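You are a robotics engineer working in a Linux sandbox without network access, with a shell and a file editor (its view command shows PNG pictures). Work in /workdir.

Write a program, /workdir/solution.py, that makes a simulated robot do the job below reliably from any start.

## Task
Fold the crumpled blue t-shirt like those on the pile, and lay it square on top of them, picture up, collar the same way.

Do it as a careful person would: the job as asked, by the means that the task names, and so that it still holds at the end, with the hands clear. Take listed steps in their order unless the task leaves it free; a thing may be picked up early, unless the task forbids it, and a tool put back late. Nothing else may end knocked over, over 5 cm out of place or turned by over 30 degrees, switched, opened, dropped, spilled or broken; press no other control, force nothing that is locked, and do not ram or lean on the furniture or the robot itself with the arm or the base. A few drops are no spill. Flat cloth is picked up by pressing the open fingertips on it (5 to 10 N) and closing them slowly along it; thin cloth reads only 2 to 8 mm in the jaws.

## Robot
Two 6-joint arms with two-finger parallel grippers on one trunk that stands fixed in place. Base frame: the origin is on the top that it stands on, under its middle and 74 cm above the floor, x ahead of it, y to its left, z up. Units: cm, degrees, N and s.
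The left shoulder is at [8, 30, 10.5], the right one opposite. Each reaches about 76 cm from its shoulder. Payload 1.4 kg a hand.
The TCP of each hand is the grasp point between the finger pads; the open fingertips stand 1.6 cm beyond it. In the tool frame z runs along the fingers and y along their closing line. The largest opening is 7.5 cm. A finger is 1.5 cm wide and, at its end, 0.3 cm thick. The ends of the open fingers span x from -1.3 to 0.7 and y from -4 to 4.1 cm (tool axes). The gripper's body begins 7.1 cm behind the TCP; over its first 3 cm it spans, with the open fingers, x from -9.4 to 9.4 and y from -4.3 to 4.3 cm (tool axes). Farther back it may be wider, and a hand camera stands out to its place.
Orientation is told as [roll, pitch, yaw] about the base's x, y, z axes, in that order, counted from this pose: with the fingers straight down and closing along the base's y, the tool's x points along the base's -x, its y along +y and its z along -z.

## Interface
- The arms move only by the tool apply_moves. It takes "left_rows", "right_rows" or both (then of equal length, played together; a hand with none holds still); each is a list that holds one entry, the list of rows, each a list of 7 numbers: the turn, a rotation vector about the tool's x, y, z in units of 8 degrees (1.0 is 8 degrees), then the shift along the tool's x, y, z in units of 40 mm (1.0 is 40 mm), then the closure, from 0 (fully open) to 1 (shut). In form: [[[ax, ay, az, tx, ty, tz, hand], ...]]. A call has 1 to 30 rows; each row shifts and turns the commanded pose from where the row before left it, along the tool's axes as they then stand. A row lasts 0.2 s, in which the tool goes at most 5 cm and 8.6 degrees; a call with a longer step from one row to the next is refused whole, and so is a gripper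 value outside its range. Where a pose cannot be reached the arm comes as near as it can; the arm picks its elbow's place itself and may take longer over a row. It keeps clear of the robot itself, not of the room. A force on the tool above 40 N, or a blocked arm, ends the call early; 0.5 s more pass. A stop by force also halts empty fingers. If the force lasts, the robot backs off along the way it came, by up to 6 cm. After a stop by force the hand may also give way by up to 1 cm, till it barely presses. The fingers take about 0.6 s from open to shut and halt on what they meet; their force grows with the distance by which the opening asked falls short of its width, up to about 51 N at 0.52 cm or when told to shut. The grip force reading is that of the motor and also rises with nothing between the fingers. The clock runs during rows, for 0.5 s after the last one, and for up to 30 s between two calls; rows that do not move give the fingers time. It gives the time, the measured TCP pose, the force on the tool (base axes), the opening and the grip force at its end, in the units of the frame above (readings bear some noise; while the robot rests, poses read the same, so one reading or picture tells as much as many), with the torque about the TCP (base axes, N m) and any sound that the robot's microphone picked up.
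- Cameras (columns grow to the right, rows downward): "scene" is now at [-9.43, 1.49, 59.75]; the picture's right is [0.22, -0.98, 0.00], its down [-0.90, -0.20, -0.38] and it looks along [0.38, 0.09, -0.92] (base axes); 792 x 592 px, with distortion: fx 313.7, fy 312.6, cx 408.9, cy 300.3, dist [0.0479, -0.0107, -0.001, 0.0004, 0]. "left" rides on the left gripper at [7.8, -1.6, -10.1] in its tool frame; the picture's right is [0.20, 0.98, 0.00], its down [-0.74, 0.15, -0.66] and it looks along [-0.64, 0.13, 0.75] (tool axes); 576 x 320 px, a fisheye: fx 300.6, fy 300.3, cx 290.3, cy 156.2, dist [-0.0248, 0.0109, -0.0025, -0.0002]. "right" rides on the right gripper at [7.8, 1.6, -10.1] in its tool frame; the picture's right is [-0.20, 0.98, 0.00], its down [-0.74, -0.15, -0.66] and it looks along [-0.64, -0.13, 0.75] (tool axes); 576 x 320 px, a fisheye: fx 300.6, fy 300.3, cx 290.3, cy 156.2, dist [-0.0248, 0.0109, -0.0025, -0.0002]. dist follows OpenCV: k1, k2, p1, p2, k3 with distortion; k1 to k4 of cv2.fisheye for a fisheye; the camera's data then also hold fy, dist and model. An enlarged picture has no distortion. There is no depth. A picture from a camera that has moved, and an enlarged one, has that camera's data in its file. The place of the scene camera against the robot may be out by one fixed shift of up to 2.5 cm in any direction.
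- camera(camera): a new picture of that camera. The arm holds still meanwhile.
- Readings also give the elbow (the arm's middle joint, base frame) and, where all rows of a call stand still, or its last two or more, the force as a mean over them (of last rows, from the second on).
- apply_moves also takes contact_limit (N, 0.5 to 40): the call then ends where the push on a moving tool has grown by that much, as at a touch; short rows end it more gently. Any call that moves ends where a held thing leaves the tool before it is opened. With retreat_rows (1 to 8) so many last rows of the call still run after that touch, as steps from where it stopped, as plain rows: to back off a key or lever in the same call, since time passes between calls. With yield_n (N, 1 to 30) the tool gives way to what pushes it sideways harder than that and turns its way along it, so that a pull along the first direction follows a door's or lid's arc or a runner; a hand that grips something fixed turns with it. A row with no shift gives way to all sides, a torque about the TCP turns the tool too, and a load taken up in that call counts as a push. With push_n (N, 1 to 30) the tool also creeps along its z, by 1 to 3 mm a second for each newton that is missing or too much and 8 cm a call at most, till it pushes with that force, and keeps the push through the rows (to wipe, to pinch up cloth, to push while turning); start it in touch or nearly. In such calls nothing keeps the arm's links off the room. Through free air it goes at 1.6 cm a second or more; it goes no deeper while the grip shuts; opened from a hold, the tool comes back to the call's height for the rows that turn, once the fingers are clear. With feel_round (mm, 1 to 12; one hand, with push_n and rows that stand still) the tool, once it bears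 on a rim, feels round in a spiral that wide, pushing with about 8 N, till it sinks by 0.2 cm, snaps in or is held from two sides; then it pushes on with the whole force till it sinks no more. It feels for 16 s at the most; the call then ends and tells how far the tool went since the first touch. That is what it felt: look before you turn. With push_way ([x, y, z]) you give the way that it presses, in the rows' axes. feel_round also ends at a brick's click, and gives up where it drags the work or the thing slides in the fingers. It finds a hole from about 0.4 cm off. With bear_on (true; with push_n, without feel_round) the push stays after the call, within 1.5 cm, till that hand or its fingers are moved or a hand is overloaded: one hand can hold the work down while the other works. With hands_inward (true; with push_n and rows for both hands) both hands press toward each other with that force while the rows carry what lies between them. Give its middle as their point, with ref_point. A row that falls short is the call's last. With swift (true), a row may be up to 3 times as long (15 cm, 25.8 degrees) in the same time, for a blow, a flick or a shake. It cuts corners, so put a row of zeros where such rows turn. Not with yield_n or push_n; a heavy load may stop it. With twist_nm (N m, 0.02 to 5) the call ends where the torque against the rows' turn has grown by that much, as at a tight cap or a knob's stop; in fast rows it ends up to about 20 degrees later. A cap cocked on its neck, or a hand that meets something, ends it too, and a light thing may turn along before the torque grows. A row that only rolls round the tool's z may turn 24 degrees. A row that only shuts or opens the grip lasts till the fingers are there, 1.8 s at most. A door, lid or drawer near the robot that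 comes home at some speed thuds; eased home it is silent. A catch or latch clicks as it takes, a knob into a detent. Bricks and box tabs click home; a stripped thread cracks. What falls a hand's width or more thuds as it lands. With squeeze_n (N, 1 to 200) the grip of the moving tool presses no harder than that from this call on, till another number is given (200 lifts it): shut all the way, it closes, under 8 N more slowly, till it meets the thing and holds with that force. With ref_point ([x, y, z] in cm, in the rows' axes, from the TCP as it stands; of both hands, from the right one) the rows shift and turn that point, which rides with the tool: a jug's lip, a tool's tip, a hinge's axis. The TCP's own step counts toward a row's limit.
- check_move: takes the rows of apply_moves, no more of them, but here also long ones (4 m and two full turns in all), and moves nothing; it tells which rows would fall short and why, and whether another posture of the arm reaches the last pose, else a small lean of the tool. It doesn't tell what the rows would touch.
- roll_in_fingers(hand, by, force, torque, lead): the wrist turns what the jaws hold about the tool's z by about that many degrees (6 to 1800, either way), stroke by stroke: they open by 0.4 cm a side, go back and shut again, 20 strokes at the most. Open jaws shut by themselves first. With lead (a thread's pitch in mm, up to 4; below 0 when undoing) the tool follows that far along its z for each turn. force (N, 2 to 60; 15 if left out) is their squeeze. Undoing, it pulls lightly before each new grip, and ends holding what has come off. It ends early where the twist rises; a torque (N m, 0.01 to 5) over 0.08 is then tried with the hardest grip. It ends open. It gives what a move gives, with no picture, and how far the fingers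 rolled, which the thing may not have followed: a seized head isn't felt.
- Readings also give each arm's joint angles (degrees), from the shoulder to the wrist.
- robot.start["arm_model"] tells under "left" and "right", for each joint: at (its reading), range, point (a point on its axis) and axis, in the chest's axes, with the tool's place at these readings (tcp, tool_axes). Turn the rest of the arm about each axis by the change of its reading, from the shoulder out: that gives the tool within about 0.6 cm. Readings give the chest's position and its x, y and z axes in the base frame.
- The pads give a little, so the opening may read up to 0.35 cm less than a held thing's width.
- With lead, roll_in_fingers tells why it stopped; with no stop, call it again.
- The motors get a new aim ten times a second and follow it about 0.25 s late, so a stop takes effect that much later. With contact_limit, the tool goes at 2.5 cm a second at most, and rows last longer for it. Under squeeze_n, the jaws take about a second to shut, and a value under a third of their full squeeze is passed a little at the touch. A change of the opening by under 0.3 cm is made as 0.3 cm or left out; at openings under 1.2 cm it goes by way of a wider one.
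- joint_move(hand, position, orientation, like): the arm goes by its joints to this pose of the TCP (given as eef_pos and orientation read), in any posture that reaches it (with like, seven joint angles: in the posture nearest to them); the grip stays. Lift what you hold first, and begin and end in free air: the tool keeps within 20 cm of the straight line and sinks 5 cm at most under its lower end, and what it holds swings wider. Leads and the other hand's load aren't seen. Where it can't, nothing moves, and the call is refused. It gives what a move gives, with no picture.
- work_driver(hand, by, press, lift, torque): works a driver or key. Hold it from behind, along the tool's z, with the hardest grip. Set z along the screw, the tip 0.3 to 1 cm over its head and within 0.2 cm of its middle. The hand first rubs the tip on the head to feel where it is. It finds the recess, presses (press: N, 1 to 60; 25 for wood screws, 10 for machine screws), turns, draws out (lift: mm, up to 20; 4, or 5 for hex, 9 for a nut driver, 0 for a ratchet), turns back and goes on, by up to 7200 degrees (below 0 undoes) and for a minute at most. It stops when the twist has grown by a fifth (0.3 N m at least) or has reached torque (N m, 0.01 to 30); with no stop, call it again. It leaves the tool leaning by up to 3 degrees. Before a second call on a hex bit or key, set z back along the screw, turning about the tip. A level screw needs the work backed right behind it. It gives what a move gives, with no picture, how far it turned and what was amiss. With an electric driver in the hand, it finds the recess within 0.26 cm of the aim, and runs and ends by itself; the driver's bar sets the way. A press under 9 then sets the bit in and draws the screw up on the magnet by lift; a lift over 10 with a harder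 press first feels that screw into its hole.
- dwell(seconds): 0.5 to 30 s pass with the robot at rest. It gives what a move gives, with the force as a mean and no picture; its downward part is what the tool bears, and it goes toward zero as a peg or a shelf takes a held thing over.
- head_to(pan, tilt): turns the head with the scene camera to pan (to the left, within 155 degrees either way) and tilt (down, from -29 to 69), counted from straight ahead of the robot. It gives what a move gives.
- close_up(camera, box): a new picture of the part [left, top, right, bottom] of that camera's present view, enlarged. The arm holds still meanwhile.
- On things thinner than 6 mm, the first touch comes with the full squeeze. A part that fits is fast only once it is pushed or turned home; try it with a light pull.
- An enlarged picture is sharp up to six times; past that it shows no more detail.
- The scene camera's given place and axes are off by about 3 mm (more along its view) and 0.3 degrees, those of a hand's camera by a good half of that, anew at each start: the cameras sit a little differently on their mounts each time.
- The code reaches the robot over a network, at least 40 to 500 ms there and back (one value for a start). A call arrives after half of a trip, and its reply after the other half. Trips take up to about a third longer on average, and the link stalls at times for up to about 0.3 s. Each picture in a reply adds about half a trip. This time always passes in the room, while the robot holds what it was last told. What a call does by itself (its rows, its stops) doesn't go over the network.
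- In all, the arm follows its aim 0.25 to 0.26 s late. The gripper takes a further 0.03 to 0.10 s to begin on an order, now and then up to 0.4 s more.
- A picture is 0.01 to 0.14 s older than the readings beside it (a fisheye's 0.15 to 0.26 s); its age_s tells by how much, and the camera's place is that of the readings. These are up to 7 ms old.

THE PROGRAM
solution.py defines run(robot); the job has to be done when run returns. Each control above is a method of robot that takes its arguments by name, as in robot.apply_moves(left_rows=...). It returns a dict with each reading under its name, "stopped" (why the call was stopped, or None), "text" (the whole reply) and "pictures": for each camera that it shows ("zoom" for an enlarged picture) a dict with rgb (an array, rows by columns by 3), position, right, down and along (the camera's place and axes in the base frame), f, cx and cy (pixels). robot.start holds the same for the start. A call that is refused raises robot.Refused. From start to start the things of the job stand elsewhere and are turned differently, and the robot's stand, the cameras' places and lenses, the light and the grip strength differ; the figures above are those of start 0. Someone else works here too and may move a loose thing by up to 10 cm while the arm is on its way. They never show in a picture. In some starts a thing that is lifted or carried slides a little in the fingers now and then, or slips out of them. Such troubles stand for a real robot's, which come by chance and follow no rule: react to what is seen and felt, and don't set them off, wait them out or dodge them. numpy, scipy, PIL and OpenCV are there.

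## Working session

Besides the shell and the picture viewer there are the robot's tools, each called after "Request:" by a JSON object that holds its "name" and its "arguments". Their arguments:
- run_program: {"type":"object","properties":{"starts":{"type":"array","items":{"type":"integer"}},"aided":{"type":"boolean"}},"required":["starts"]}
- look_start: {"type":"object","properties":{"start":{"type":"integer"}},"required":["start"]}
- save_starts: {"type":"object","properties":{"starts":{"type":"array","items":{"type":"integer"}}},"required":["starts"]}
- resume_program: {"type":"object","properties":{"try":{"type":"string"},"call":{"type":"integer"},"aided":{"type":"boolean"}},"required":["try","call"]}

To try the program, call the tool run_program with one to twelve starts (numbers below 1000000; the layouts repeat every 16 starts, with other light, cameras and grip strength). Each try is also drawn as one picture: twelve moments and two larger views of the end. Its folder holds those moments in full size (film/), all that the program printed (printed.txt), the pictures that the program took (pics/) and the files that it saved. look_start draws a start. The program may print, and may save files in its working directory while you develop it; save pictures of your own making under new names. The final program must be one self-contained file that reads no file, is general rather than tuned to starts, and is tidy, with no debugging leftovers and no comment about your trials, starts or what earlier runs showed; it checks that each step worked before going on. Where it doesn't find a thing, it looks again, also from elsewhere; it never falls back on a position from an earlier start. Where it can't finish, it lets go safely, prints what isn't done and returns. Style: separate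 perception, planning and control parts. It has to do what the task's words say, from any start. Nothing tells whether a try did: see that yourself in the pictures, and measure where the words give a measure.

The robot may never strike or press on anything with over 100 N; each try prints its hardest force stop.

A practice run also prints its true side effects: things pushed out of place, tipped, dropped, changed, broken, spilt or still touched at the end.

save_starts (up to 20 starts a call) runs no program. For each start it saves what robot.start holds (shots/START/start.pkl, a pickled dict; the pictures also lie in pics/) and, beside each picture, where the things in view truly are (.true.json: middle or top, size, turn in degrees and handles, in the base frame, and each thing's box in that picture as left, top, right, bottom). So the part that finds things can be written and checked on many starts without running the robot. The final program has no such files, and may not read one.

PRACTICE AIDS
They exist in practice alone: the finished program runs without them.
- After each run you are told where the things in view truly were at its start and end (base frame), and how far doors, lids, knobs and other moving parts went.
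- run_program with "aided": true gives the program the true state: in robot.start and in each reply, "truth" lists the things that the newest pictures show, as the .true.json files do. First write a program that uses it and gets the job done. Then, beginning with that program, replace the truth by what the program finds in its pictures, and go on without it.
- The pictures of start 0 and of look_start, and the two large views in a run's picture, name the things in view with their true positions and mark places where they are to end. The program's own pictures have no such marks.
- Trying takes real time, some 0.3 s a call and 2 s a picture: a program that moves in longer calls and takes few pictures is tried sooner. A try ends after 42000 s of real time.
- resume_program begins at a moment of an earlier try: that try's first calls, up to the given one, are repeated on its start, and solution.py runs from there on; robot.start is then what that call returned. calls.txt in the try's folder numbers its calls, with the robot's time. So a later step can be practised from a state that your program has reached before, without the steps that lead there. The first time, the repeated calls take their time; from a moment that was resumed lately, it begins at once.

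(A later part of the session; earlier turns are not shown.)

```bash
cd /workdir; wc -l src/*; cat src/a_head.py src/b_view.py
```

```text
   41 src/a_head.py
  203 src/b_view.py
  165 src/c_shirt.py
  171 src/d_motion.py
  206 src/d_steps.py
  217 src/e_control.py
  249 src/g_job.py
 1252 total
import itertools
import re
from collections import namedtuple

import cv2
import numpy as np
from scipy import ndimage, optimize, spatial
from scipy.spatial.transform import Rotation

SIDES = ("left", "right")
OTHER = {"left": "right", "right": "left"}


def unit(degrees):
    a = np.radians(degrees)
    return np.stack([np.cos(a), np.sin(a)], -1)


def heading(v):
    return np.degrees(np.arctan2(v[..., 1], v[..., 0]))


def wrap(degrees, period=360.0):
    return (degrees + period / 2) % period - period / 2


def norm(v):
    return np.linalg.norm(v, axis=-1)


def turn2(degrees):
    c, s = unit(degrees)
    return np.array([[c, -s], [s, c]])


def segment_distance(p, a, b):
    ab = b - a
    t = np.clip(((p - a) * ab).sum(-1) / ((ab * ab).sum(-1) + 1e-9), 0, 1)
    return norm(p - a - t[..., None] * ab)


# ======================================================================
# Perception: pictures, table and pile
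# ======================================================================

PRINT_SIZE = np.array([12.4, 8.3])
PRINT_HUES = ((355, 12), (47, 12), (135, 30), (322, 18), (21, 12))
FOLDED_HEIGHT = 2.1
ROUNDED_EDGE = 1.0


def project(picture, points):
    offset = points - picture["position"]
    depth = np.maximum(offset @ picture["along"], 1e-3)
    return np.stack([picture["cx"] + picture["f"] * (offset @ picture["right"]) / depth,
                     picture["cy"] + picture["f"] * (offset @ picture["down"]) / depth], -1)


def raised(xy, z):
    return np.concatenate([xy, np.full(np.shape(xy)[:-1] + (1,), z)], -1)


def sample(image, index):
    return ndimage.map_coordinates(image, np.moveaxis(index, -1, 0), order=1, mode="nearest")


def disc(radius):
    return cv2.getStructuringElement(cv2.MORPH_ELLIPSE, (2 * max(1, round(radius)) + 1,) * 2)


def morph(mask, operation, radius):
    return cv2.morphologyEx(mask.astype(np.uint8), operation, disc(radius)) > 0


def blobs(mask, least):
    """The connected parts of a mask that have so many pixels, the largest first."""
    labels, _ = ndimage.label(mask)
    sizes = np.bincount(labels.ravel())
    return [labels == k for k in np.argsort(-sizes) if k and sizes[k] >= least]


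def camera_shift(picture):
    """The error of the camera's given place, from the inner ends of the arms' foot plates."""
    grey = cv2.GaussianBlur(np.log(picture["rgb"].mean(2).astype(np.float32) + 20), (0, 0), 1.2)
    along, across = np.linspace(20.8, 24.5, 6), np.linspace(3.5, 8.5, 12)
    edge = [(2.5, y, 0.0, -1, 0) for y in along] + [(9.5, y, 0.4, 1, 0) for y in along] + [(x, 20.0, 0.0, 0, -1) for x in across]
    edge = np.vstack([edge, np.array(edge) * [1, -1, 1, 1, -1]])
    points, normals = edge[:, :3], raised(edge[:, 3:], 0.0)

    def contrast(shift, reach):
        outer, inner = (sample(grey, project(picture, points + k * reach * normals - shift[..., None, :])[..., ::-1]) for k in (1, -1))
        return np.minimum(outer - inner, 1.0).mean(-1)

    best = np.zeros(3)
    for span, reach in ((3.6, 0.35), (0.6, 0.1)):
        steps = np.linspace(-span, span, 25)
        shifts = best + np.stack(np.meshgrid(steps, steps, steps), -1).reshape(-1, 3)
        best = shifts[contrast(shifts, reach).argmax()]
    return best if contrast(best, 0.3) > 0.4 else None


def rectify(picture, low, high, scale, z):
    """The picture as if taken from straight above the level z: the places of its pixels and their colours."""
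    xy = np.asarray(low, float) + np.moveaxis(np.indices((np.subtract(high, low) * scale).astype(int)), 0, -1) / scale
    pixels = project(picture, raised(xy, z)).astype(np.float32)
    smooth = cv2.GaussianBlur(picture["rgb"].astype(np.float32), (0, 0), 0.7)
    return xy, cv2.remap(smooth, pixels[..., 0], pixels[..., 1], cv2.INTER_LINEAR)


class Table:
    """The colour of the table's top and its free edge."""

    LOW, HIGH = np.array([15.0, -40.0]), np.array([75.0, 38.0])

    def __init__(self, picture):
        xy, rgb = rectify(picture, self.LOW, self.HIGH, 4, 0.0)
        near = norm(xy - [15, 0]) < 22
        light = rgb.sum(-1) >= 0.72 * np.percentile(rgb[near].sum(-1), 95)
        self.white = np.median(rgb[near & light], 0)
        lightness = cv2.GaussianBlur((rgb / self.white).min(-1), (0, 0), 1.0)
        slope = np.stack(np.gradient(np.log(lightness + 0.1)), -1)
        rim = (norm(slope) > 0.03) & (ndimage.maximum_filter(lightness, 7) > 0.55) & (ndimage.minimum_filter(rgb.sum(-1), 9) > 0)
        points, outward, weight = xy[rim], heading(-slope[rim]), np.minimum(norm(slope[rim]), 0.15)

        def longest(facing):
            chosen = np.abs(wrap(outward - facing)) < 12
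            votes, offsets = np.histogram(points[chosen] @ unit(facing), np.arange(5, 90, 0.1), weights=weight[chosen])
            votes = ndimage.gaussian_filter1d(votes.astype(float), 3)
            return votes.max(), facing, offsets[votes.argmax()] + 0.05

        _, facing, offset = max(longest(facing) for facing in np.arange(-180, 180, 0.5))
        self.edge = np.r_[unit(facing), -offset]

    def margin(self, xy):
        """How far inside of the free edge these places are."""
        return -(xy @ self.edge[:2] + self.edge[2])


class TopView:
    """Colours, against the table's own, as seen from straight above. The first index runs along x, the second along y."""

    def __init__(self, picture, table, low, high, scale, z):
        self.low, self.scale, self.z, self.eye = np.array(low, float), scale, z, picture["position"]
        self.xy, rgb = rectify(picture, low, high, scale, z)
        self.colour = (rgb / table.white).astype(np.float32)
        self.hue, self.saturation, self.value = np.moveaxis(cv2.cvtColor(self.colour, cv2.COLOR_RGB2HSV), -1, 0)
        red, green, blue = np.moveaxis(cv2.GaussianBlur(self.colour, (0, 0), 0.08 * scale), -1, 0)
        self.blue = morph((blue > 1.58 * red + 0.005) & (green > 1.22 * red) & (blue > 1.12 * green), cv2.MORPH_OPEN, 0.2 * scale)
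        dyed = (self.saturation > 0.3) & (self.value > 0.25) & ~self.blue & (table.margin(self.xy) > 0.5)
        self.dyed = morph(dyed & (ndimage.distance_transform_edt(~self.blue) < 6 * scale), cv2.MORPH_OPEN, 0.3 * scale)
        bar = morph(self.dyed, cv2.MORPH_DILATE, 2 * scale) & morph(self.blue | self.dyed, cv2.MORPH_CLOSE, 1.2 * scale)
        self.cloth = ndimage.binary_fill_holes(self.blue | self.dyed | bar)

    def at(self, image, xy):
        return sample(image.astype(np.float32), (xy - self.low) * self.scale)

    def on_level(self, xy, z):
        """Where the things that show at xy stand, if they are at the height z."""
        return self.eye[:2] + (xy - self.eye[:2]) * (self.eye[2] - z) / (self.eye[2] - self.z)

    def patches(self, mask, area):
        return blobs(mask, area * self.scale ** 2)


class Print:
    """What shows of the picture on a shirt: five stripes, red at the left as the collar points up."""

    def __init__(self, view, cloth):
        stripes = [cloth & ~view.blue & (view.saturation > 0.25) & (view.value > 0.25) & (np.abs(wrap(view.hue - hue)) < reach)
                   for hue, reach in PRINT_HUES]
        stripes = [morph(stripe, cv2.MORPH_OPEN, 0.2 * view.scale) for stripe in stripes]
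        self.stripes = {k: view.xy[s].mean(0) for k, s in enumerate(stripes) if s.sum() > 1.5 * view.scale ** 2}
        self.up = self.centre = None
        self.whole = False
        if len(self.stripes) < 2:
            return
        self.up = float(heading(np.polyfit(list(self.stripes), np.array(list(self.stripes.values())), 1)[0])) + 90
        patch = blobs(morph(cloth & ~view.blue, cv2.MORPH_OPEN, 0.4 * view.scale), 0)
        if not patch:
            return
        points = view.xy[max(patch, key=lambda part: (part & np.any(stripes, 0)).sum())]
        self.centre, self.area = points.mean(0), len(points) / view.scale ** 2
        self.whole = len(self.stripes) >= 4 and self.area > 0.7 * PRINT_SIZE.prod()
        if self.whole:
            self.up += min(np.arange(-10, 10, 0.25), key=lambda a: self.extent(points, self.up + a).prod())
        self.size = self.extent(points, self.up)

    @staticmethod
    def extent(points, up):
        return np.ptp(np.percentile(points @ turn2(up - 90), [2, 98], axis=0), axis=0) / 0.96


class Pile:
    """The stack of folded shirts: the middle of its top, its size and height, and the heading of its collar."""

    def __init__(self, view, cloth, picture):
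        self.up, self.axes = picture.up, turn2(picture.up - 90)
        rise = view.z + (view.eye[2] - view.z) * (1 - PRINT_SIZE[0] / picture.size[0])
        self.height = FOLDED_HEIGHT * max(1, round(rise / FOLDED_HEIGHT))
        foot, top = (view.on_level(view.xy[cloth], z) @ self.axes for z in (0.5, self.height - 0.7))
        low = np.maximum(*(np.percentile(points, 0.3, axis=0) for points in (foot, top)))
        high = np.minimum(*(np.percentile(points, 99.7, axis=0) for points in (foot, top)))
        self.print_centre = view.on_level(picture.centre, self.height)
        middle = (low + high) / 2
        middle[0] = (middle[0] + self.print_centre @ self.axes[:, 0]) / 2
        self.centre, self.size = self.axes @ middle, high - low + 2 * ROUNDED_EDGE
        self.shadow = spatial.ConvexHull(view.on_level(view.xy[cloth], 0.0)).equations

    def distance(self, xy):
        """How far outside of the pile's foot these places are."""
        beyond = np.abs((xy - self.centre) @ self.axes) - self.size / 2
        return norm(np.maximum(beyond, 0)) + np.minimum(beyond.max(-1), 0)

    def hides(self, xy, reach):
        """Whether the pile shows at these places of the table's top, or within reach of them."""
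        return (xy @ self.shadow[:, :2].T + self.shadow[:, 2]).max(-1) < reach


def find_pile(view, known=None):
    """The small patch of cloth that shows its whole print; if the pile is known, one that lies near its last place."""
    for cloth in view.patches(view.cloth, 250):
        picture = Print(view, cloth)
        if picture.whole:
            pile = Pile(view, cloth, picture)
            if pile.size.max() < 27 and pile.size[0] < 0.92 * pile.size[1] and (known is None or norm(pile.centre - known.centre) < 14):
                return pile
    return None


class Room:
    """What the arms have to keep clear of. A wall is reckoned with behind the table."""

    TABLE_DEPTH = 75.0

    def __init__(self):
        self.table = self.pile = None

    def floor(self, xy):
        if self.pile is None:
            return np.zeros(np.shape(xy)[:-1])
        return self.pile.height * np.clip(1 - self.pile.distance(xy) / 1.5, 0, 1)

    def wall_distance(self, xy):
        return self.TABLE_DEPTH - (self.table.margin(xy) if self.table else 0 * xy[..., 0])
```

```bash
cd /workdir; cat src/c_shirt.py src/d_motion.py
```

```text
# ======================================================================
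# Perception: the shirt
# ======================================================================

# The flat shirt, measured from the middle of its print: across (toward the orange stripe) and toward the collar.
HALF_WIDTH = 16.0
SIDE_EDGE = 15.0
HEM_LEVEL = -26.0
NECK_HALF = 4.9
NECK_LEVEL = 16.9
WAIST_LEVEL = -5.6
HEM_INSET = 2.4

Strip = namedtuple("Strip", "waist up width length")
Packet = namedtuple("Packet", "centre up size")


class Outline:
    """The closed edge of a patch of cloth, counter-clockwise in even steps, with its corners and stitched stretches."""

    STEP = 0.25

    def __init__(self, view, cloth):
        contour = max(cv2.findContours(cloth.astype(np.uint8), cv2.RETR_EXTERNAL, cv2.CHAIN_APPROX_NONE)[0], key=len)
        raw = ndimage.gaussian_filter1d(view.low + contour[:, 0, ::-1] / view.scale, 1.5, axis=0, mode="wrap")
        if cv2.contourArea(raw.astype(np.float32), oriented=True) < 0:
            raw = raw[::-1]
        length = np.r_[0, np.cumsum(norm(np.diff(raw, axis=0)))]
        self.points = np.stack([np.interp(np.arange(0, length[-1], self.STEP), length, column) for column in raw.T], 1)
        self.inward = unit(heading(self.ahead(0.75) - self.ahead(-0.75)) + 90)
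        self.stitch = self.stitching(view)

    def ahead(self, distance):
        return np.roll(self.points, -round(distance / self.STEP), 0)

    def bend(self, reach):
        """By how many degrees the edge turns at each point, between the points so far before and after it."""
        return wrap(heading(self.ahead(reach) - self.points) - heading(self.points - self.ahead(-reach)))

    def stitching(self, view):
        """How much darker a thin line is, that runs beside the edge as the seam of a hem does."""
        depths = np.arange(0.5, 2.5, 0.1)
        shade = np.log(view.at(view.colour[..., 1:].mean(-1), self.points[:, None] + depths[:, None] * self.inward[:, None]) + 0.02)
        shade = ndimage.gaussian_filter(shade, (2.0, 0.7), mode=("wrap", "nearest"))
        line = np.minimum(shade[:, :-8], shade[:, 8:]) - shade[:, 4:-4]
        return ndimage.gaussian_filter1d(np.clip(line.max(1), 0, 0.12), 4, mode="wrap")

    def corners(self):
        bend = self.bend(2.0)
        return np.nonzero((bend > 40) & (bend == ndimage.maximum_filter1d(bend, 13, mode="wrap")))[0]


class Sight:
    """The shirt as it lies on the table."""

    def __init__(self, view, cloth, room):
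        self.view, self.cloth, self.outline, self.print = view, cloth, Outline(view, cloth), Print(view, cloth)
        points = self.outline.points
        self.free = (room.table.margin(points) > 1.0) & ~room.pile.hides(points, 1.6)
        self.area, self.centre = cloth.sum() / view.scale ** 2, view.xy[cloth].mean(0)

    def inside(self, index, depth):
        """The place on the cloth that lies so deep behind this point of the outline."""
        near = self.view.xy[self.cloth & (norm(self.view.xy - self.outline.points[index]) < depth + 1.5)]
        way = near.mean(0) - self.outline.points[index]
        return self.outline.points[index] + depth * way / norm(way)

    def hem(self, whole=True):
        """The right and left end of a straight, stitched edge on the far side. A whole hem shows both of its square corners."""
        outline, found = self.outline, []
        for first, last in itertools.permutations(outline.corners(), 2):
            stretch = (first + np.arange((last - first) % len(outline.points) + 1)) % len(outline.points)
            ends = outline.points[[first, last]]
            chord, inward = norm(ends[1] - ends[0]), heading(ends[1] - ends[0]) + 90
            bow = np.abs((outline.points[stretch] - ends[0]) @ unit(inward)).max()
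            if not (24 < chord < 33.5 and len(stretch) * outline.STEP < 1.055 * chord and bow < 2.6 and abs(wrap(inward - 180)) < 25):
                continue
            flanks = heading(np.array([outline.ahead(-3.5)[first], outline.ahead(3.5)[last]]) - ends)
            square = chord > 27.5 and np.abs(wrap(flanks - inward)).max() < 30 and self.free[stretch].all()
            if (square or not whole) and np.minimum(outline.stitch[stretch] / 0.035, 1).mean() > 0.25:
                found.append((chord, ends))
        return max(found, key=lambda edge: edge[0])[1] if found else None


class Figure:
    """A shirt that lies face up, measured in the frame of its print: across (toward the orange stripe) and toward the collar."""

    def __init__(self, sight):
        self.sight, self.origin, self.up = sight, sight.print.centre, sight.print.up
        self.near = self.far = None
        folds = [self.edge(facing, across, (HEM_LEVEL + 2, 10)) for facing, across in ((180, (-12.5, -6)), (0, (6, 12.5)))]
        folds = [fold for fold in itertools.takewhile(lambda fold: len(fold) > 90, folds)]
        if folds:
            self.up -= np.degrees(np.arctan(np.mean([np.polyfit(fold[:, 1], fold[:, 0], 1)[0] for fold in folds])))
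            self.near = np.median(self.edge(180, (-13.5, -5), (HEM_LEVEL + 2, 10))[:, 0])
        if len(folds) == 2:
            self.far = np.median(self.edge(0, (5, 13.5), (HEM_LEVEL + 2, 10))[:, 0])

    def points(self):
        return (self.sight.outline.points - self.origin) @ turn2(self.up - 90)

    def place(self, across, along):
        return self.origin + turn2(self.up - 90) @ [across, along]

    def edge(self, facing, across, along):
        """The free points of the outline in a window that face this way (0: to the orange side)."""
        points, outward = self.points(), heading(-self.sight.outline.inward) - self.up + 90
        inside = ((points > [across[0], along[0]]) & (points < [across[1], along[1]])).all(1)
        return points[inside & self.sight.free & (np.abs(wrap(outward - facing)) < 50)]

    def neck(self, sign):
        """The sharp corner at one side of the collar (sign 1: the orange side), or where the print says it should be."""
        points, expected = self.points(), np.array([sign * NECK_HALF, NECK_LEVEL])
        away = np.abs(points - expected)
        merit = np.where(self.sight.free & (away[:, 0] < 4.5), self.sight.outline.bend(1.25) - away @ [3, 12], 0)
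        return points[merit.argmax()] if merit.max() > 12 else expected

    def line(self, sign, half):
        """The ends of the fold line at the hem and at the shoulder, so far from the cloth's middle; None if it lies badly."""
        side = self.edge(90 - 90 * sign, sorted([sign * 10.5, sign * 20]), (HEM_LEVEL + 2, -2))
        if len(side) < 20:
            return None
        side = side[side[:, 1] < side[:, 1].min() + 10]
        across = sign * (np.percentile(sign * side[:, 0], 75) - SIDE_EDGE + half)
        hem = self.edge(-90, (across - 5, across + 3), (HEM_LEVEL - 3, HEM_LEVEL + 3))
        if len(hem) < 8:
            return None
        shoulder = self.neck(sign) + [sign * (half - NECK_HALF), -2.2 - 0.35 * (half - NECK_HALF)]
        return self.place(across, np.median(hem[:, 1]) + HEM_INSET), self.place(*shoulder)

    def fold_line(self):
        """The line along which the next side is to be folded under: first the red one, then the orange one."""
        if self.near is None:
            return self.line(-1, P["near"])
        return self.line(1, P["far"]) if self.far is None and self.points()[:, 0].min() > self.near - 3.5 else None

    def strip(self, width):
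        """The waist, heading and width of a shirt whose sides are both neatly folded under; else None."""
        if self.far is None:
            return None
        points, middle = self.points(), (self.near + self.far) / 2
        hem, neck = np.median(points[(points[:, 1] < -15) & (np.abs(points[:, 0] - middle) < 6), 1]), points[:, 1].max()
        sticking_out = max(points[:, 0].max() - self.far, self.near - points[:, 0].min(), hem - points[:, 1].min())
        log("   strip", np.array([self.near, self.far, hem, neck, sticking_out]))  # DEV
        if abs(self.far - self.near - width) > 2.5 or abs(middle) > 2 or sticking_out > 2 or abs(neck - hem - NECK_LEVEL + HEM_LEVEL) > 3:
            return None
        return Strip(self.place(middle, (neck + hem) / 2 + P["waist"]), self.up, self.far - self.near, neck - hem)

    def packet(self, size):
        """The middle, heading and size of a shirt that is folded neatly to about this size; else None."""
        near, far = (self.edge(facing, across, (WAIST_LEVEL + 1, 11)) for facing, across in ((180, (-12.5, -5)), (0, (5, 13))))
        fold = self.edge(-90, (-6, 6), (WAIST_LEVEL - 4, WAIST_LEVEL + 4))
        if min(len(near), len(far), len(fold)) < 30:
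            return None
        askew = np.arctan(np.mean([np.polyfit(side[:, 1], side[:, 0], 1)[0] for side in (near, far)]))
        self.up -= np.degrees(askew)
        near, far, fold = (points @ turn2(np.degrees(askew)).T for points in (near, far, fold))
        points = self.points()
        low, high = np.array([np.median(near[:, 0]), np.median(fold[:, 1])]), np.array([np.median(far[:, 0]), points[:, 1].max()])
        sticking_out = np.r_[low - points.min(0), points.max(0) - high].max()
        log("   packet", low, high, sticking_out, self.up)  # DEV
        high[0] -= 0.5
        if np.abs(high - low - size).max() > 3.5 or sticking_out > 2.5:
            return None
        return Packet(self.place(*(low + high) / 2), self.up, high - low)
# ======================================================================
# Planning: arm motion
# ======================================================================

CLEARANCES = 1.4, 2.4, 3.6
SLACK = 14.0, 20.0, 20.0
TIP = 1.6


def tool_axes(attitude):
    """Tool axes for (yaw, lean, tilt): the fingers lean toward the heading yaw, and tilt to its left."""
    (c, cl, ct), (s, sl, st) = (f(np.radians(np.moveaxis(attitude, -1, 0))) for f in (np.cos, np.sin))
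    ahead, y, up = np.stack([c, s, 0 * c], -1), np.stack([-s * ct, c * ct, st], -1), np.stack([s * st, -c * st, ct], -1)
    cl, sl = cl[..., None], sl[..., None]
    return np.stack([-ahead * cl - up * sl, y, ahead * sl - up * cl], -1)


def shortfall(values, least):
    return np.maximum(0, least - values) ** 2


class ArmModel:
    """Closed-form kinematics of one arm, and balls that cover its links."""

    HAND = np.array([[0.3, 4.3, 1.6, 0.6], [0.3, -4.3, 1.6, 0.6], [-0.6, 6.5, -6.5, 1.1], [-0.6, -6.5, -6.5, 1.1],
                     [-8.7, 5.2, -6.2, 1.4], [-8.7, -5.2, -6.2, 1.4], [-4.2, 7.8, -11.7, 1.0], [-4.2, -7.8, -11.7, 1.0],
                     [-4.4, 0.0, -9.0, 3.8], [-5.0, 0.0, -18.5, 5.6], [8.5, 2.2, -11.5, 1.7], [3.8, 0.7, -13.0, 1.2]])
    RADII = np.r_[HAND[:, 3], 4.3, 3.5, 4.0, 5.0, 6.0]
    ELBOW = 15
    MAST = (([-0.4, 0.0, 0.0], [-1.6, 0.0, 3.2], 6.0), ([1.6, 0.0, 7.0], [-19.0, 0.0, 56.5], 1.8))

    def __init__(self, start, side):
        model = start["arm_model"][side]
        chest = np.array(start["chest position"])
        point = np.array(model["point"]) + chest
        tcp, axes = np.array(model["tcp"]) + chest, np.array(model["tool_axes"]).T
        self.base = point[0, :2]
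        self.shoulder = np.array([norm(point[1, :2] - self.base), point[1, 2]])
        self.upper, self.fore = norm(point[3] - point[1]), norm(point[4] - point[3])
        wrist = point[6] + axes[:, 2] * ((point[5] - point[6]) @ axes[:, 2])
        self.wrist, self.neck = axes.T @ (wrist - tcp), norm(wrist - point[4])
        fore = point[4] - point[3]
        at = model["at"]
        self.crank = np.degrees(np.arctan2(fore[2], norm(fore[:2]))) + at[1] + at[3]
        self.limits = np.array(model["range"])[[1, 3, 4, 5, 6]]
        self.hand = np.vstack([self.HAND[:, :3] * [1, -np.sign(self.base[1]), 1], self.wrist])

    def solve(self, pose):
        """Returns the margins to the joints' limits (degrees) and the balls' centres."""
        p, axes = pose[..., :3], tool_axes(pose[..., 3:6])
        hand = p[..., None, :] + np.einsum("...ij,kj->...ki", axes, self.hand - [0, 0, TIP])
        flat = hand[..., -1, :2] - self.base
        r = norm(flat) + 1e-9
        out = np.concatenate([flat / r[..., None], 0 * r[..., None]], -1)
        up = np.array([0.0, 0.0, 1.0])
        across = np.cross(up, out)
        z = axes[..., 2]
        pitch = np.arctan2((z * out).sum(-1), -z[..., 2])
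        sway = np.degrees(np.arcsin(np.clip((z * across).sum(-1), -1, 1)))
        axis5 = out * np.cos(pitch)[..., None] + up * np.sin(pitch)[..., None]
        roll = np.degrees(np.arctan2((axes[..., 1] * axis5).sum(-1), -(axes[..., 0] * axis5).sum(-1)))
        dr = r - self.neck * np.sin(pitch) - self.shoulder[0]
        dz = hand[..., -1, 2] + self.neck * np.cos(pitch) - self.shoulder[1]
        d = np.hypot(dr, dz)
        rise = np.arctan2(dz, dr) + np.arccos(
            np.clip((d * d + self.upper ** 2 - self.fore ** 2) / (2 * d * self.upper), -1, 1))
        er, ez = self.upper * np.cos(rise), self.upper * np.sin(rise)
        q2 = 90 - np.degrees(rise)
        q3 = self.crank - q2 - np.degrees(np.arctan2(dz - ez, dr - er))
        q = np.stack([q2, q3, 180 - np.degrees(pitch) - q2 - q3, 90 + sway, roll], -1)
        reach = np.stack([8 * (self.upper + self.fore - d), 2 * (r - 4), 62 - np.abs(sway)], -1)
        margins = np.concatenate([q - self.limits[:, 0], self.limits[:, 1] - q, reach], -1)

        def place(a, b):
            return np.r_[self.base, 0] + out * (a + self.shoulder[0])[..., None] + up * (b + self.shoulder[1])[..., None]

        joint4, elbow = place(dr, dz), place(er, ez)
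        links = [joint4, (2 * joint4 + elbow) / 3, (joint4 + 2 * elbow) / 3, elbow, place(er / 2, ez / 2)]
        return margins, np.concatenate([hand[..., :-1, :], np.stack(links, -2)], -2)

    def trouble(self, margins, balls, room, clearance):
        """Zero for a pose that is well within reach and clear of the mast, the room and the arm itself."""
        hand, radii = balls[..., :len(self.HAND), :], self.HAND[:, 3]
        foot, up = np.r_[self.base, 0.0], np.array([0.0, 0.0, 1.0])
        gaps = [segment_distance(balls, np.array(a), np.array(b)) - r - self.RADII for a, b, r in self.MAST]
        gaps += [segment_distance(hand, f, f + 8 * up) - 4.2 - radii for f in (foot, foot * [1, -1, 1])]
        gaps += [segment_distance(hand, foot + self.shoulder[1] * up, balls[..., self.ELBOW, None, :]) - 6.0 - radii,
                 hand[..., 2:, 2] - room.floor(hand[..., 2:, :2]) - radii[2:] + 0.7,
                 room.wall_distance(balls[..., :2]) - self.RADII]
        return shortfall(margins / 3, 1.5).sum(-1) + shortfall(np.concatenate(gaps, -1), clearance).sum(-1)


class MotionPlanner:
    """Turns way points into rows. A pose is the fingertips' x, y, z, and yaw, lean, tilt and grip; the attitude gives way."""

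    SPACING = np.array([3.0, 3.0, 3.0, 12.0, 12.0, 12.0, 1.0])

    def __init__(self, start, room):
        self.models, self.room = {side: ArmModel(start, side) for side in SIDES}, room

    def azimuth(self, side, xy):
        return float(heading(np.asarray(xy[:2]) - self.models[side].base))

    def trouble(self, poses, clearance=CLEARANCES[0]):
        """The trouble of poses of one hand or of both, given by side."""
        solved = {side: self.models[side].solve(pose) for side, pose in poses.items()}
        total = sum(self.models[side].trouble(*solved[side], self.room, clearance) for side in poses)
        if len(poses) == 2:
            left, right = (solved[side][1] for side in SIDES)
            square = (left ** 2).sum(-1)[..., :, None] + (right ** 2).sum(-1)[..., None, :] - 2 * left @ right.swapaxes(-1, -2)
            gaps = np.sqrt(np.maximum(square, 0)) - ArmModel.RADII[:, None] - ArmModel.RADII
            total = total + shortfall(gaps, clearance + 1.2).sum((-1, -2))
        return total

    def knots(self, poses, ways):
        """Both hands' wished poses at close steps, as an array of step, side and pose."""
        count = len(next(iter(ways.values())))
        table = [[poses[side] for side in SIDES]]
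        for k in range(count):
            table.append([[old if side not in ways or ways[side][k][i] is None else ways[side][k][i] for i, old in enumerate(pose)]
                          for side, pose in zip(SIDES, table[-1])])
        table = np.array(table, float)
        counts = np.ceil(norm(np.diff(table, axis=0) / self.SPACING).max(1) + 1e-6).astype(int)
        return np.concatenate([table[:1]] + [np.linspace(a, b, n + 1)[1:] for a, b, n in zip(table, table[1:], counts)])

    def relax(self, wished, moving, clearance, slack=SLACK):
        """Bends the attitudes of the moving hands as little as will avoid trouble. Returns the poses and their cost."""
        low = wished[1:, moving, 2] - self.room.floor(wished[1:, moving, :2]) < 2.9
        weight = np.ones(low.shape + (3,)) / np.square(slack)
        weight[..., 2] *= 1 + 60 * low
        weight[-1] *= 6
        probes = np.vstack([np.zeros(3 * len(moving)), 0.05 * np.eye(3 * len(moving))]).reshape(-1, 1, len(moving), 3)

        def cost(flat):
            bend = flat.reshape(weight.shape)
            poses = np.repeat(wished[None, 1:], len(probes), 0)
            poses[:, :, moving, 3:6] += bend + probes
            trouble = 60 * self.trouble({side: poses[:, :, k] for k, side in enumerate(SIDES)}, clearance)
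            jerk = np.diff(bend, axis=0, prepend=0)
            slope = (trouble[1:] - trouble[0]).T.reshape(bend.shape) / 0.05 + 2 * weight * bend - 0.04 * np.diff(jerk, axis=0, append=0)
            return trouble[0].sum() + (weight * bend ** 2).sum() + 0.02 * (jerk ** 2).sum(), slope.ravel()

        outward = np.radians(heading(wished[1:, moving, :2] - [self.models[SIDES[k]].base for k in moving]) - wished[1:, moving, 3])
        guesses = [0 * weight, np.stack([0 * outward, 45 * np.cos(outward), 45 * np.sin(outward)], -1) - wished[1:, moving, 3:6] * [0, 1, 1]]
        best = None
        for guess in guesses:
            if best is None or best.fun > 8 * len(wished):
                result = optimize.minimize(cost, guess.ravel(), jac=True, method="L-BFGS-B", options={"maxiter": 120, "ftol": 1e-5})
                best = result if best is None or result.fun < best.fun else best
        poses = wished.copy()
        poses[1:, moving, 3:6] += best.x.reshape(weight.shape)
        return poses, best.fun

    def settle(self, poses, goals, clearance):
        """The poses nearest to these goals that are free of trouble."""
        wished = self.knots(poses, {side: [point] for side, point in goals.items()})[-1]
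        settled = self.relax(np.array([wished] * 4), [k for k, side in enumerate(SIDES) if side in goals], clearance, (7, 20, 20))[0][-1]
        return {side: settled[k] for k, side in enumerate(SIDES) if side in goals}

    def plan(self, poses, ways, speed, clearance, slack=SLACK):
        """One pose per row for each hand that has way points (in which None keeps a value)."""
        moving = [k for k, side in enumerate(SIDES) if side in ways]
        path, _ = self.relax(self.knots(poses, ways), moving, clearance, slack)
        axes = tool_axes(path[..., 3:6])
        turns = np.degrees(np.arccos(np.clip(((axes[1:] * axes[:-1]).sum((-1, -2)) - 1) / 2, -1, 1)))
        steps = np.abs(np.diff(path, axis=0))
        clock = np.r_[0, np.cumsum(np.max([norm(steps[..., :3]) / (0.2 * speed), turns / 7.8, steps[..., 6] / 0.3], (0, 2)) + 1e-6)]
        count = int(np.ceil(clock[-1]))
        pace = np.r_[0.3, 0.7, np.ones(count - 2), 0.7, 0.3] if count > 2 else np.ones(count)
        times = np.cumsum(pace) / pace.sum() * clock[-1]
        return {SIDES[k]: np.stack([np.interp(times, clock, column) for column in path[:, k].T], 1) for k in moving}
```

```bash
cd /workdir; cat src/d_steps.py
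```

```text
# ======================================================================
# Planning: where to take the cloth and how to lay it
# ======================================================================

class CreasePlanner:
    """Chooses grasps and the way points of each laying. It moves nothing."""

    EDGE_GAP, PILE_GAP = 1.5, 4.2
    TUCK_ATTITUDES = {True: {"left": (-197, 0, 8), "right": (-10, 0, -20)}, False: {"left": (-180, 0, -10), "right": (15, 0, 10)}}

    def __init__(self, motion):
        self.motion, self.room, self.failed = motion, motion.room, []

    def crowding(self, points, margin, gap):
        """How badly cloth at these places would hang over the table's edge or lie on the pile."""
        return (shortfall(self.room.table.margin(points), margin) + shortfall(self.room.pile.distance(points), gap)).sum(-1)

    def grasp(self, side, xy, yaw, turn=180.0):
        """The cost and the grasp at xy that is easiest with this yaw, or with it turned by multiples of turn."""
        azimuth = self.motion.azimuth(side, xy)
        yaws = azimuth + wrap(yaw + turn * np.arange(round(360 / turn)) - azimuth)
        poses = np.array([[*xy, self.room.floor(xy), a, lean, 0, 1] for a in yaws for lean in (0, -20, 20, 40)])
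        costs = self.motion.trouble({side: poses}) + ((poses[:, 3] - azimuth) / 120) ** 2 + np.abs(poses[:, 4]) / 200
        return costs.min() + shortfall(self.room.table.margin(xy), 2.5), (xy, poses[costs.argmin(), 3:6])

    def best_grasp(self, side, sight, merit, depth=2.6):
        """The grasp behind the point of the outline that has the most merit, is in reach and has not just failed."""
        merit = np.where(sight.free, merit, -np.inf)
        for _ in range(40):
            index = merit.argmax()
            xy = sight.inside(index, depth)
            cost, grasp = self.grasp(side, xy, heading(xy - sight.outline.points[index]))
            if cost < 1.5 and np.isfinite(merit[index]) and all(norm(xy - place) > 2 for place in self.failed):
                return grasp
            merit[norm(sight.outline.points - sight.outline.points[index]) < 1.5] = -np.inf
        raise Setback(f"no edge of the shirt is in reach of the {side} hand")

    def loose_end(self, sight, laid_out):
        """A hand and its grasp on a sleeve's end, or on the near end of a laid-out hem. The red side belongs in the right hand."""
        offsets = sight.outline.points - sight.centre
        if laid_out:
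            side = "right" if sight.print.stripes else "left"
            return side, self.best_grasp(side, sight, offsets @ unit(-135))
        stitched = ndimage.uniform_filter1d(np.minimum(sight.outline.stitch, 0.06), 44, mode="wrap")
        return "right", self.best_grasp("right", sight, stitched + 0.0008 * norm(offsets))

    def tail(self, side, sight, held):
        """The grasp on the end that is farthest from the held place."""
        return self.best_grasp(side, sight, norm(sight.outline.points - held))

    @staticmethod
    def depth(sight, ends):
        """How far each point of the outline lies beyond the line between the ends that the shirt was laid by."""
        return np.where(sight.free, (sight.outline.points - ends["right"]) @ unit(heading(ends["left"] - ends["right"]) - 90), 0)

    def apex_merit(self, sight, ends, keeper):
        """Is largest at the corner of the lower edge that is farthest from the keeper's end."""
        depth = self.depth(sight, ends)
        lower = np.minimum(depth - 0.7 * depth.max(), 0)
        return norm(sight.outline.points - ends[keeper]) + 0.5 * depth + 4 * lower + sight.outline.bend(2.0) / 30

    def keeper(self, sight, ends):
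        """The hand whose end is to be kept, while the other one takes a corner of the lower edge."""
        return max(SIDES, key=lambda side: self.apex_merit(sight, ends, side).max())

    def apex(self, sight, ends, held):
        """The grasps on the keeper's end, unless that is still held, and on the corner that is farthest from it."""
        keeper = held[0] if held else self.keeper(sight, ends)
        grasps = {OTHER[keeper]: self.best_grasp(OTHER[keeper], sight, self.apex_merit(sight, ends, keeper))}
        if not held:
            offsets, outward = sight.outline.points - ends[keeper], unit(heading(ends[keeper] - ends[OTHER[keeper]]))
            grasps[keeper] = self.best_grasp(keeper, sight, offsets @ outward - 0.5 * norm(offsets))
        return grasps

    def hem_grasps(self, hem):
        """Both hands' grasps on the hem's corners; None where they are out of reach."""
        along = (hem[1] - hem[0]) / norm(hem[1] - hem[0])
        inward = turn2(90) @ along
        right, left = sorted([hem[0] + 2.5 * along + 2.3 * inward, hem[1] - 2.5 * along + 2.3 * inward], key=lambda xy: xy[1])
        normal = heading(left - right) - 90
        options = {"right": self.grasp("right", right, normal + 25, 360), "left": self.grasp("left", left, normal - 25, 360)}
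        return None if max(cost for cost, _ in options.values()) > 1.5 else {side: option[1] for side, option in options.items()}

    @staticmethod
    def pair(stations, span, attitudes):
        """Way points for two hands so far apart, from stations (middle, z, heading from the right hand to the left)."""
        return {side: [goal(middle + sign * span / 2 * unit(line), z, np.add(attitudes[side], [line, 0, 0])) for middle, z, line in stations]
                for side, sign in (("left", 1), ("right", -1))}

    def trail(self, side, place):
        """One hand lets the shirt hang, and then draws it out across the table."""
        sign = 1 if side == "right" else -1
        marks = np.array([[9, 19 * sign], [0, -21 * sign]])
        lane = min((np.array(shift, float) for shift in itertools.product(range(19, 26), range(0, 5))),
                   key=lambda shift: self.crowding(shift + marks, 4, 1) + ((shift - [24, 0]) ** 2) @ [0.05, 0.1])
        way = [goal(lane + [dx, sign * y], z, (sign * 60, 30, 0))
               for dx, y, z in ((0, 8, 38.5), (0, 18.5, 51.5), (0, 18.5, 43.5), (-1, -15.5, 6.5), (-1, -19.5, 2.1))]
        return {side: [goal(place[:2], max(place[2], self.room.floor(place[:2]) + 13.5))] + way[:2]}, {side: way[2:]}

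    def lane(self):
        """Where along y the hem of a hanging shirt has the most room in front of the robot."""
        return min(np.arange(-6.0, 8.0, 0.5), key=lambda y: self.crowding(np.array([[30.5, y - 16], [30.5, y + 16]]), 6, 4) + y * y / 20)

    def hang(self, places):
        """Both hands lift the shirt clear of the table."""
        span, middle = norm(places["left"] - places["right"]), (places["left"] + places["right"]) / 2
        line = 90 + wrap(heading(places["left"] - places["right"]) - 90)
        return self.pair([(middle, 12.5, line), (np.array([37.5, self.lane()]), 41, 90)], span, {"left": (-115, 20, 0), "right": (-65, 20, 0)})

    def show_tail(self, span, lower):
        """Lays the lower part of a hanging shirt flat, the farther out the lower the hands start, and gathers the rest behind it."""
        y, hanging, aside = self.lane(), {"left": (-115, 10, 0), "right": (-65, 10, 0)}, {"left": (-95, 8, -15), "right": (-85, 8, 15)}
        ways = [self.pair([(np.array([x, y]), z, 90)], min(span, most), attitudes) for x, z, most, attitudes in (
            (37.5, 38 - lower, 50, hanging), (14.3, 14.5 - lower, 38, hanging), (13, 8 - lower / 2, 35, aside), (13.5, 2.5, 35, aside))]
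        return {side: [way[side][0] for way in ways] for side in SIDES}

    def spread(self, places):
        """Lets the shirt hang by its hem, turns it, and lays it flat with the collar to the left."""
        span, middle = norm(places["left"] - places["right"]), (places["left"] + places["right"]) / 2
        line = 90 + wrap(heading(places["left"] - places["right"]) - 90)
        marks = np.array([[6.8, 2], [6.8, 41], [16, 41]])
        corner = min((np.array(xy, float) for xy in itertools.product(range(13, 19), range(-25, -15))),
                     key=lambda xy: self.crowding(xy + marks, 5, 1) + ((xy - [16, -19]) ** 2).sum() / 10)
        end, attitudes = corner + [HALF_WIDTH, 1.0], {"left": (-115, 0, 0), "right": (-65, 0, 0)}
        hang = self.pair([(middle, 16.5, line), (np.array([32, 4]), 47, 70), (end + [0, 42], 47, 0)], span, attitudes)
        lay = self.pair([(end + [0, 42], 43, 0), (end + [0, 3], 4.6, 0), (end, 1.8, 0)], span, attitudes)
        return hang, lay

    def fold_grasps(self, line, first):
        """The grasps on a fold line: the right hand at the hem, clear of the table's edge, the left one at the shoulder, clear of the pile."""
        up, inset = heading(line[1] - line[0]), np.arange(0, 4.1, 0.25)[:, None]
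        hem, shoulder = line[0] + inset * unit(up), line[1] - inset * unit(up)
        hem = hem[np.argmin(shortfall(self.room.table.margin(hem), self.EDGE_GAP) + 0.01 * inset[:, 0])]
        shoulder = shoulder[np.argmin(shortfall(self.room.pile.distance(shoulder), self.PILE_GAP) + 0.01 * inset[:, 0])]
        options = {side: self.grasp(side, xy, up + self.TUCK_ATTITUDES[first][side][0], 360) for side, xy in (("right", hem), ("left", shoulder))}
        if max(cost for cost, _ in options.values()) > 3.5 or self.room.pile.distance(shoulder) < self.PILE_GAP - 1:
            return None
        return {side: option[1] for side, option in options.items()}

    def strip_place(self, span, width):
        """Where the first fold of a strip leaves the most room for the second one: its middle and its heading."""
        bases = np.array([model.base for model in self.motion.models.values()])

        def cost(place):
            middle, up = np.array(place[:2]), place[2]
            *near, hem, shoulder = middle + (np.array([[0, -0.5], [0, 0.5], [1, -0.5], [0.9, 0.5]]) * [width, span]) @ turn2(up - 90).T
            cramped = shortfall(norm(np.array(near)[:, None] - bases), 14.5).sum() + 2 * shortfall(np.array(near)[:, 0], 14).sum()
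            tight = 2 * shortfall(self.room.table.margin(hem), self.EDGE_GAP + 0.5) + shortfall(self.room.pile.distance(shoulder), self.PILE_GAP + 0.5)
            return cramped + tight + (middle - [16.5, 1.5]) ** 2 @ [0.05, 0.1] + (up - 90) ** 2 / 30

        *middle, up = min(itertools.product(np.arange(11, 20, 0.5), np.arange(-4, 8, 0.5), (87, 90, 93)), key=cost)
        return np.array(middle), up

    def tuck(self, places, width, first):
        """Lifts a fold line in over the shirt till its side hangs, and lays it outward so that the side ends up underneath."""
        span, middle = norm(places["left"] - places["right"]), (places["left"] + places["right"]) / 2
        line = heading(places["left"] - places["right"])
        edge, up = self.strip_place(span, width) if first else (middle, line)
        inward, attitudes = unit(up + (-90 if first else 90)), self.TUCK_ATTITUDES[first]
        stations = [(edge + s * inward, z, up) for s, z in (P["tuck1"] if first else P["tuck2"])]
        halfway = 0.6 * middle + 0.4 * stations[0][0], 0.6 * stations[0][1], line
        return self.pair([halfway, stations[0]], span, attitudes), self.pair(stations[1:], span + P["tstretch"], attitudes), -inward

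    @staticmethod
    def waist_grasps(strip):
        """Both hands' grasps on the line along which a strip is folded in half."""
        across = (strip.width / 2 - P["inset"]) * unit(strip.up - 90)
        return {"right": (strip.waist - across, (strip.up - 90, P["rlean"], 0)), "left": (strip.waist + across, (strip.up - 90, P["llean"], 0))}

    def halve(self, places, length):
        """Lifts a strip by its waist and rolls it over its hem, which stays on the table, till the lower half lies underneath."""
        span, middle = norm(places["left"] - places["right"]), (places["left"] + places["right"]) / 2
        line = heading(places["left"] - places["right"])
        ways = [self.pair([(middle + s * unit(line + 90), z, line)], span + P["stretch"], {"left": (0, P["llean"], tilt), "right": (0, P["rlean"], tilt)})
                for s, z, tilt in np.multiply(P["roll"], (length / 2 + P["waist"]) / 20.7)]
        return {side: [way[side][0] for way in ways] for side in SIDES}

    @staticmethod
    def clamp_attitude(side, up, slant):
        """A hand at one side of a packet, closing across it, with the fingers slanted toward its middle."""
        return (up - 180, 15, -slant) if side == "left" else (up, 0, -slant)

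    @staticmethod
    def bite(packet, deeper):
        """Where the fingertips are to hold all layers of a packet, from its middle: at its sides, short of the hem and the shoulders."""
        length = packet.size[1]
        return np.array([P["half"] - deeper, min(length - 2.5, NECK_LEVEL - HEM_LEVEL - length) - P["along"] - deeper - length / 2])

    def clamps(self, packet, bite):
        return {side: (packet.centre + turn2(packet.up - 90) @ (bite * [sign, 1]), self.clamp_attitude(side, packet.up, P["slant"][side]))
                for side, sign in (("left", 1), ("right", -1))}

    def stack(self, packet, bite, shift):
        """Lifts a packet by its open end, and lays it on the pile from the fold on, shifted in the pile's axes."""
        pile, drop = self.room.pile, packet.size[1] / 2 + bite[1]
        centre, up = pile.centre + pile.axes @ shift, packet.up + wrap(pile.up - packet.up)

        def station(centre, up, s, z, slants):
            return {side: goal(centre + turn2(up - 90) @ [sign * (bite[0] + P["widen"]), bite[1] + s], z, self.clamp_attitude(side, up, slant))
                    for side, sign, slant in zip(SIDES, (1, -1), slants)}

        lift = [station(packet.centre, packet.up, -3, 10, (15, 45)), station(packet.centre, packet.up, -8, drop + 5.5, (5, 45))]
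        carry = [station(centre, up, 3.5 - drop, pile.height + drop + 2, (-10, 55))]
        lay = [station(centre, up, s, pile.height + z, slants)
               for s, z, slants in ((5 - drop, drop - 2, (0, 50)), (-3.5, 5.5, (8, 48)), (0, P["low"], (20, 45)))]
        return [{side: [stop[side] for stop in part] for side in SIDES} for part in (lift, carry, lay)]
```

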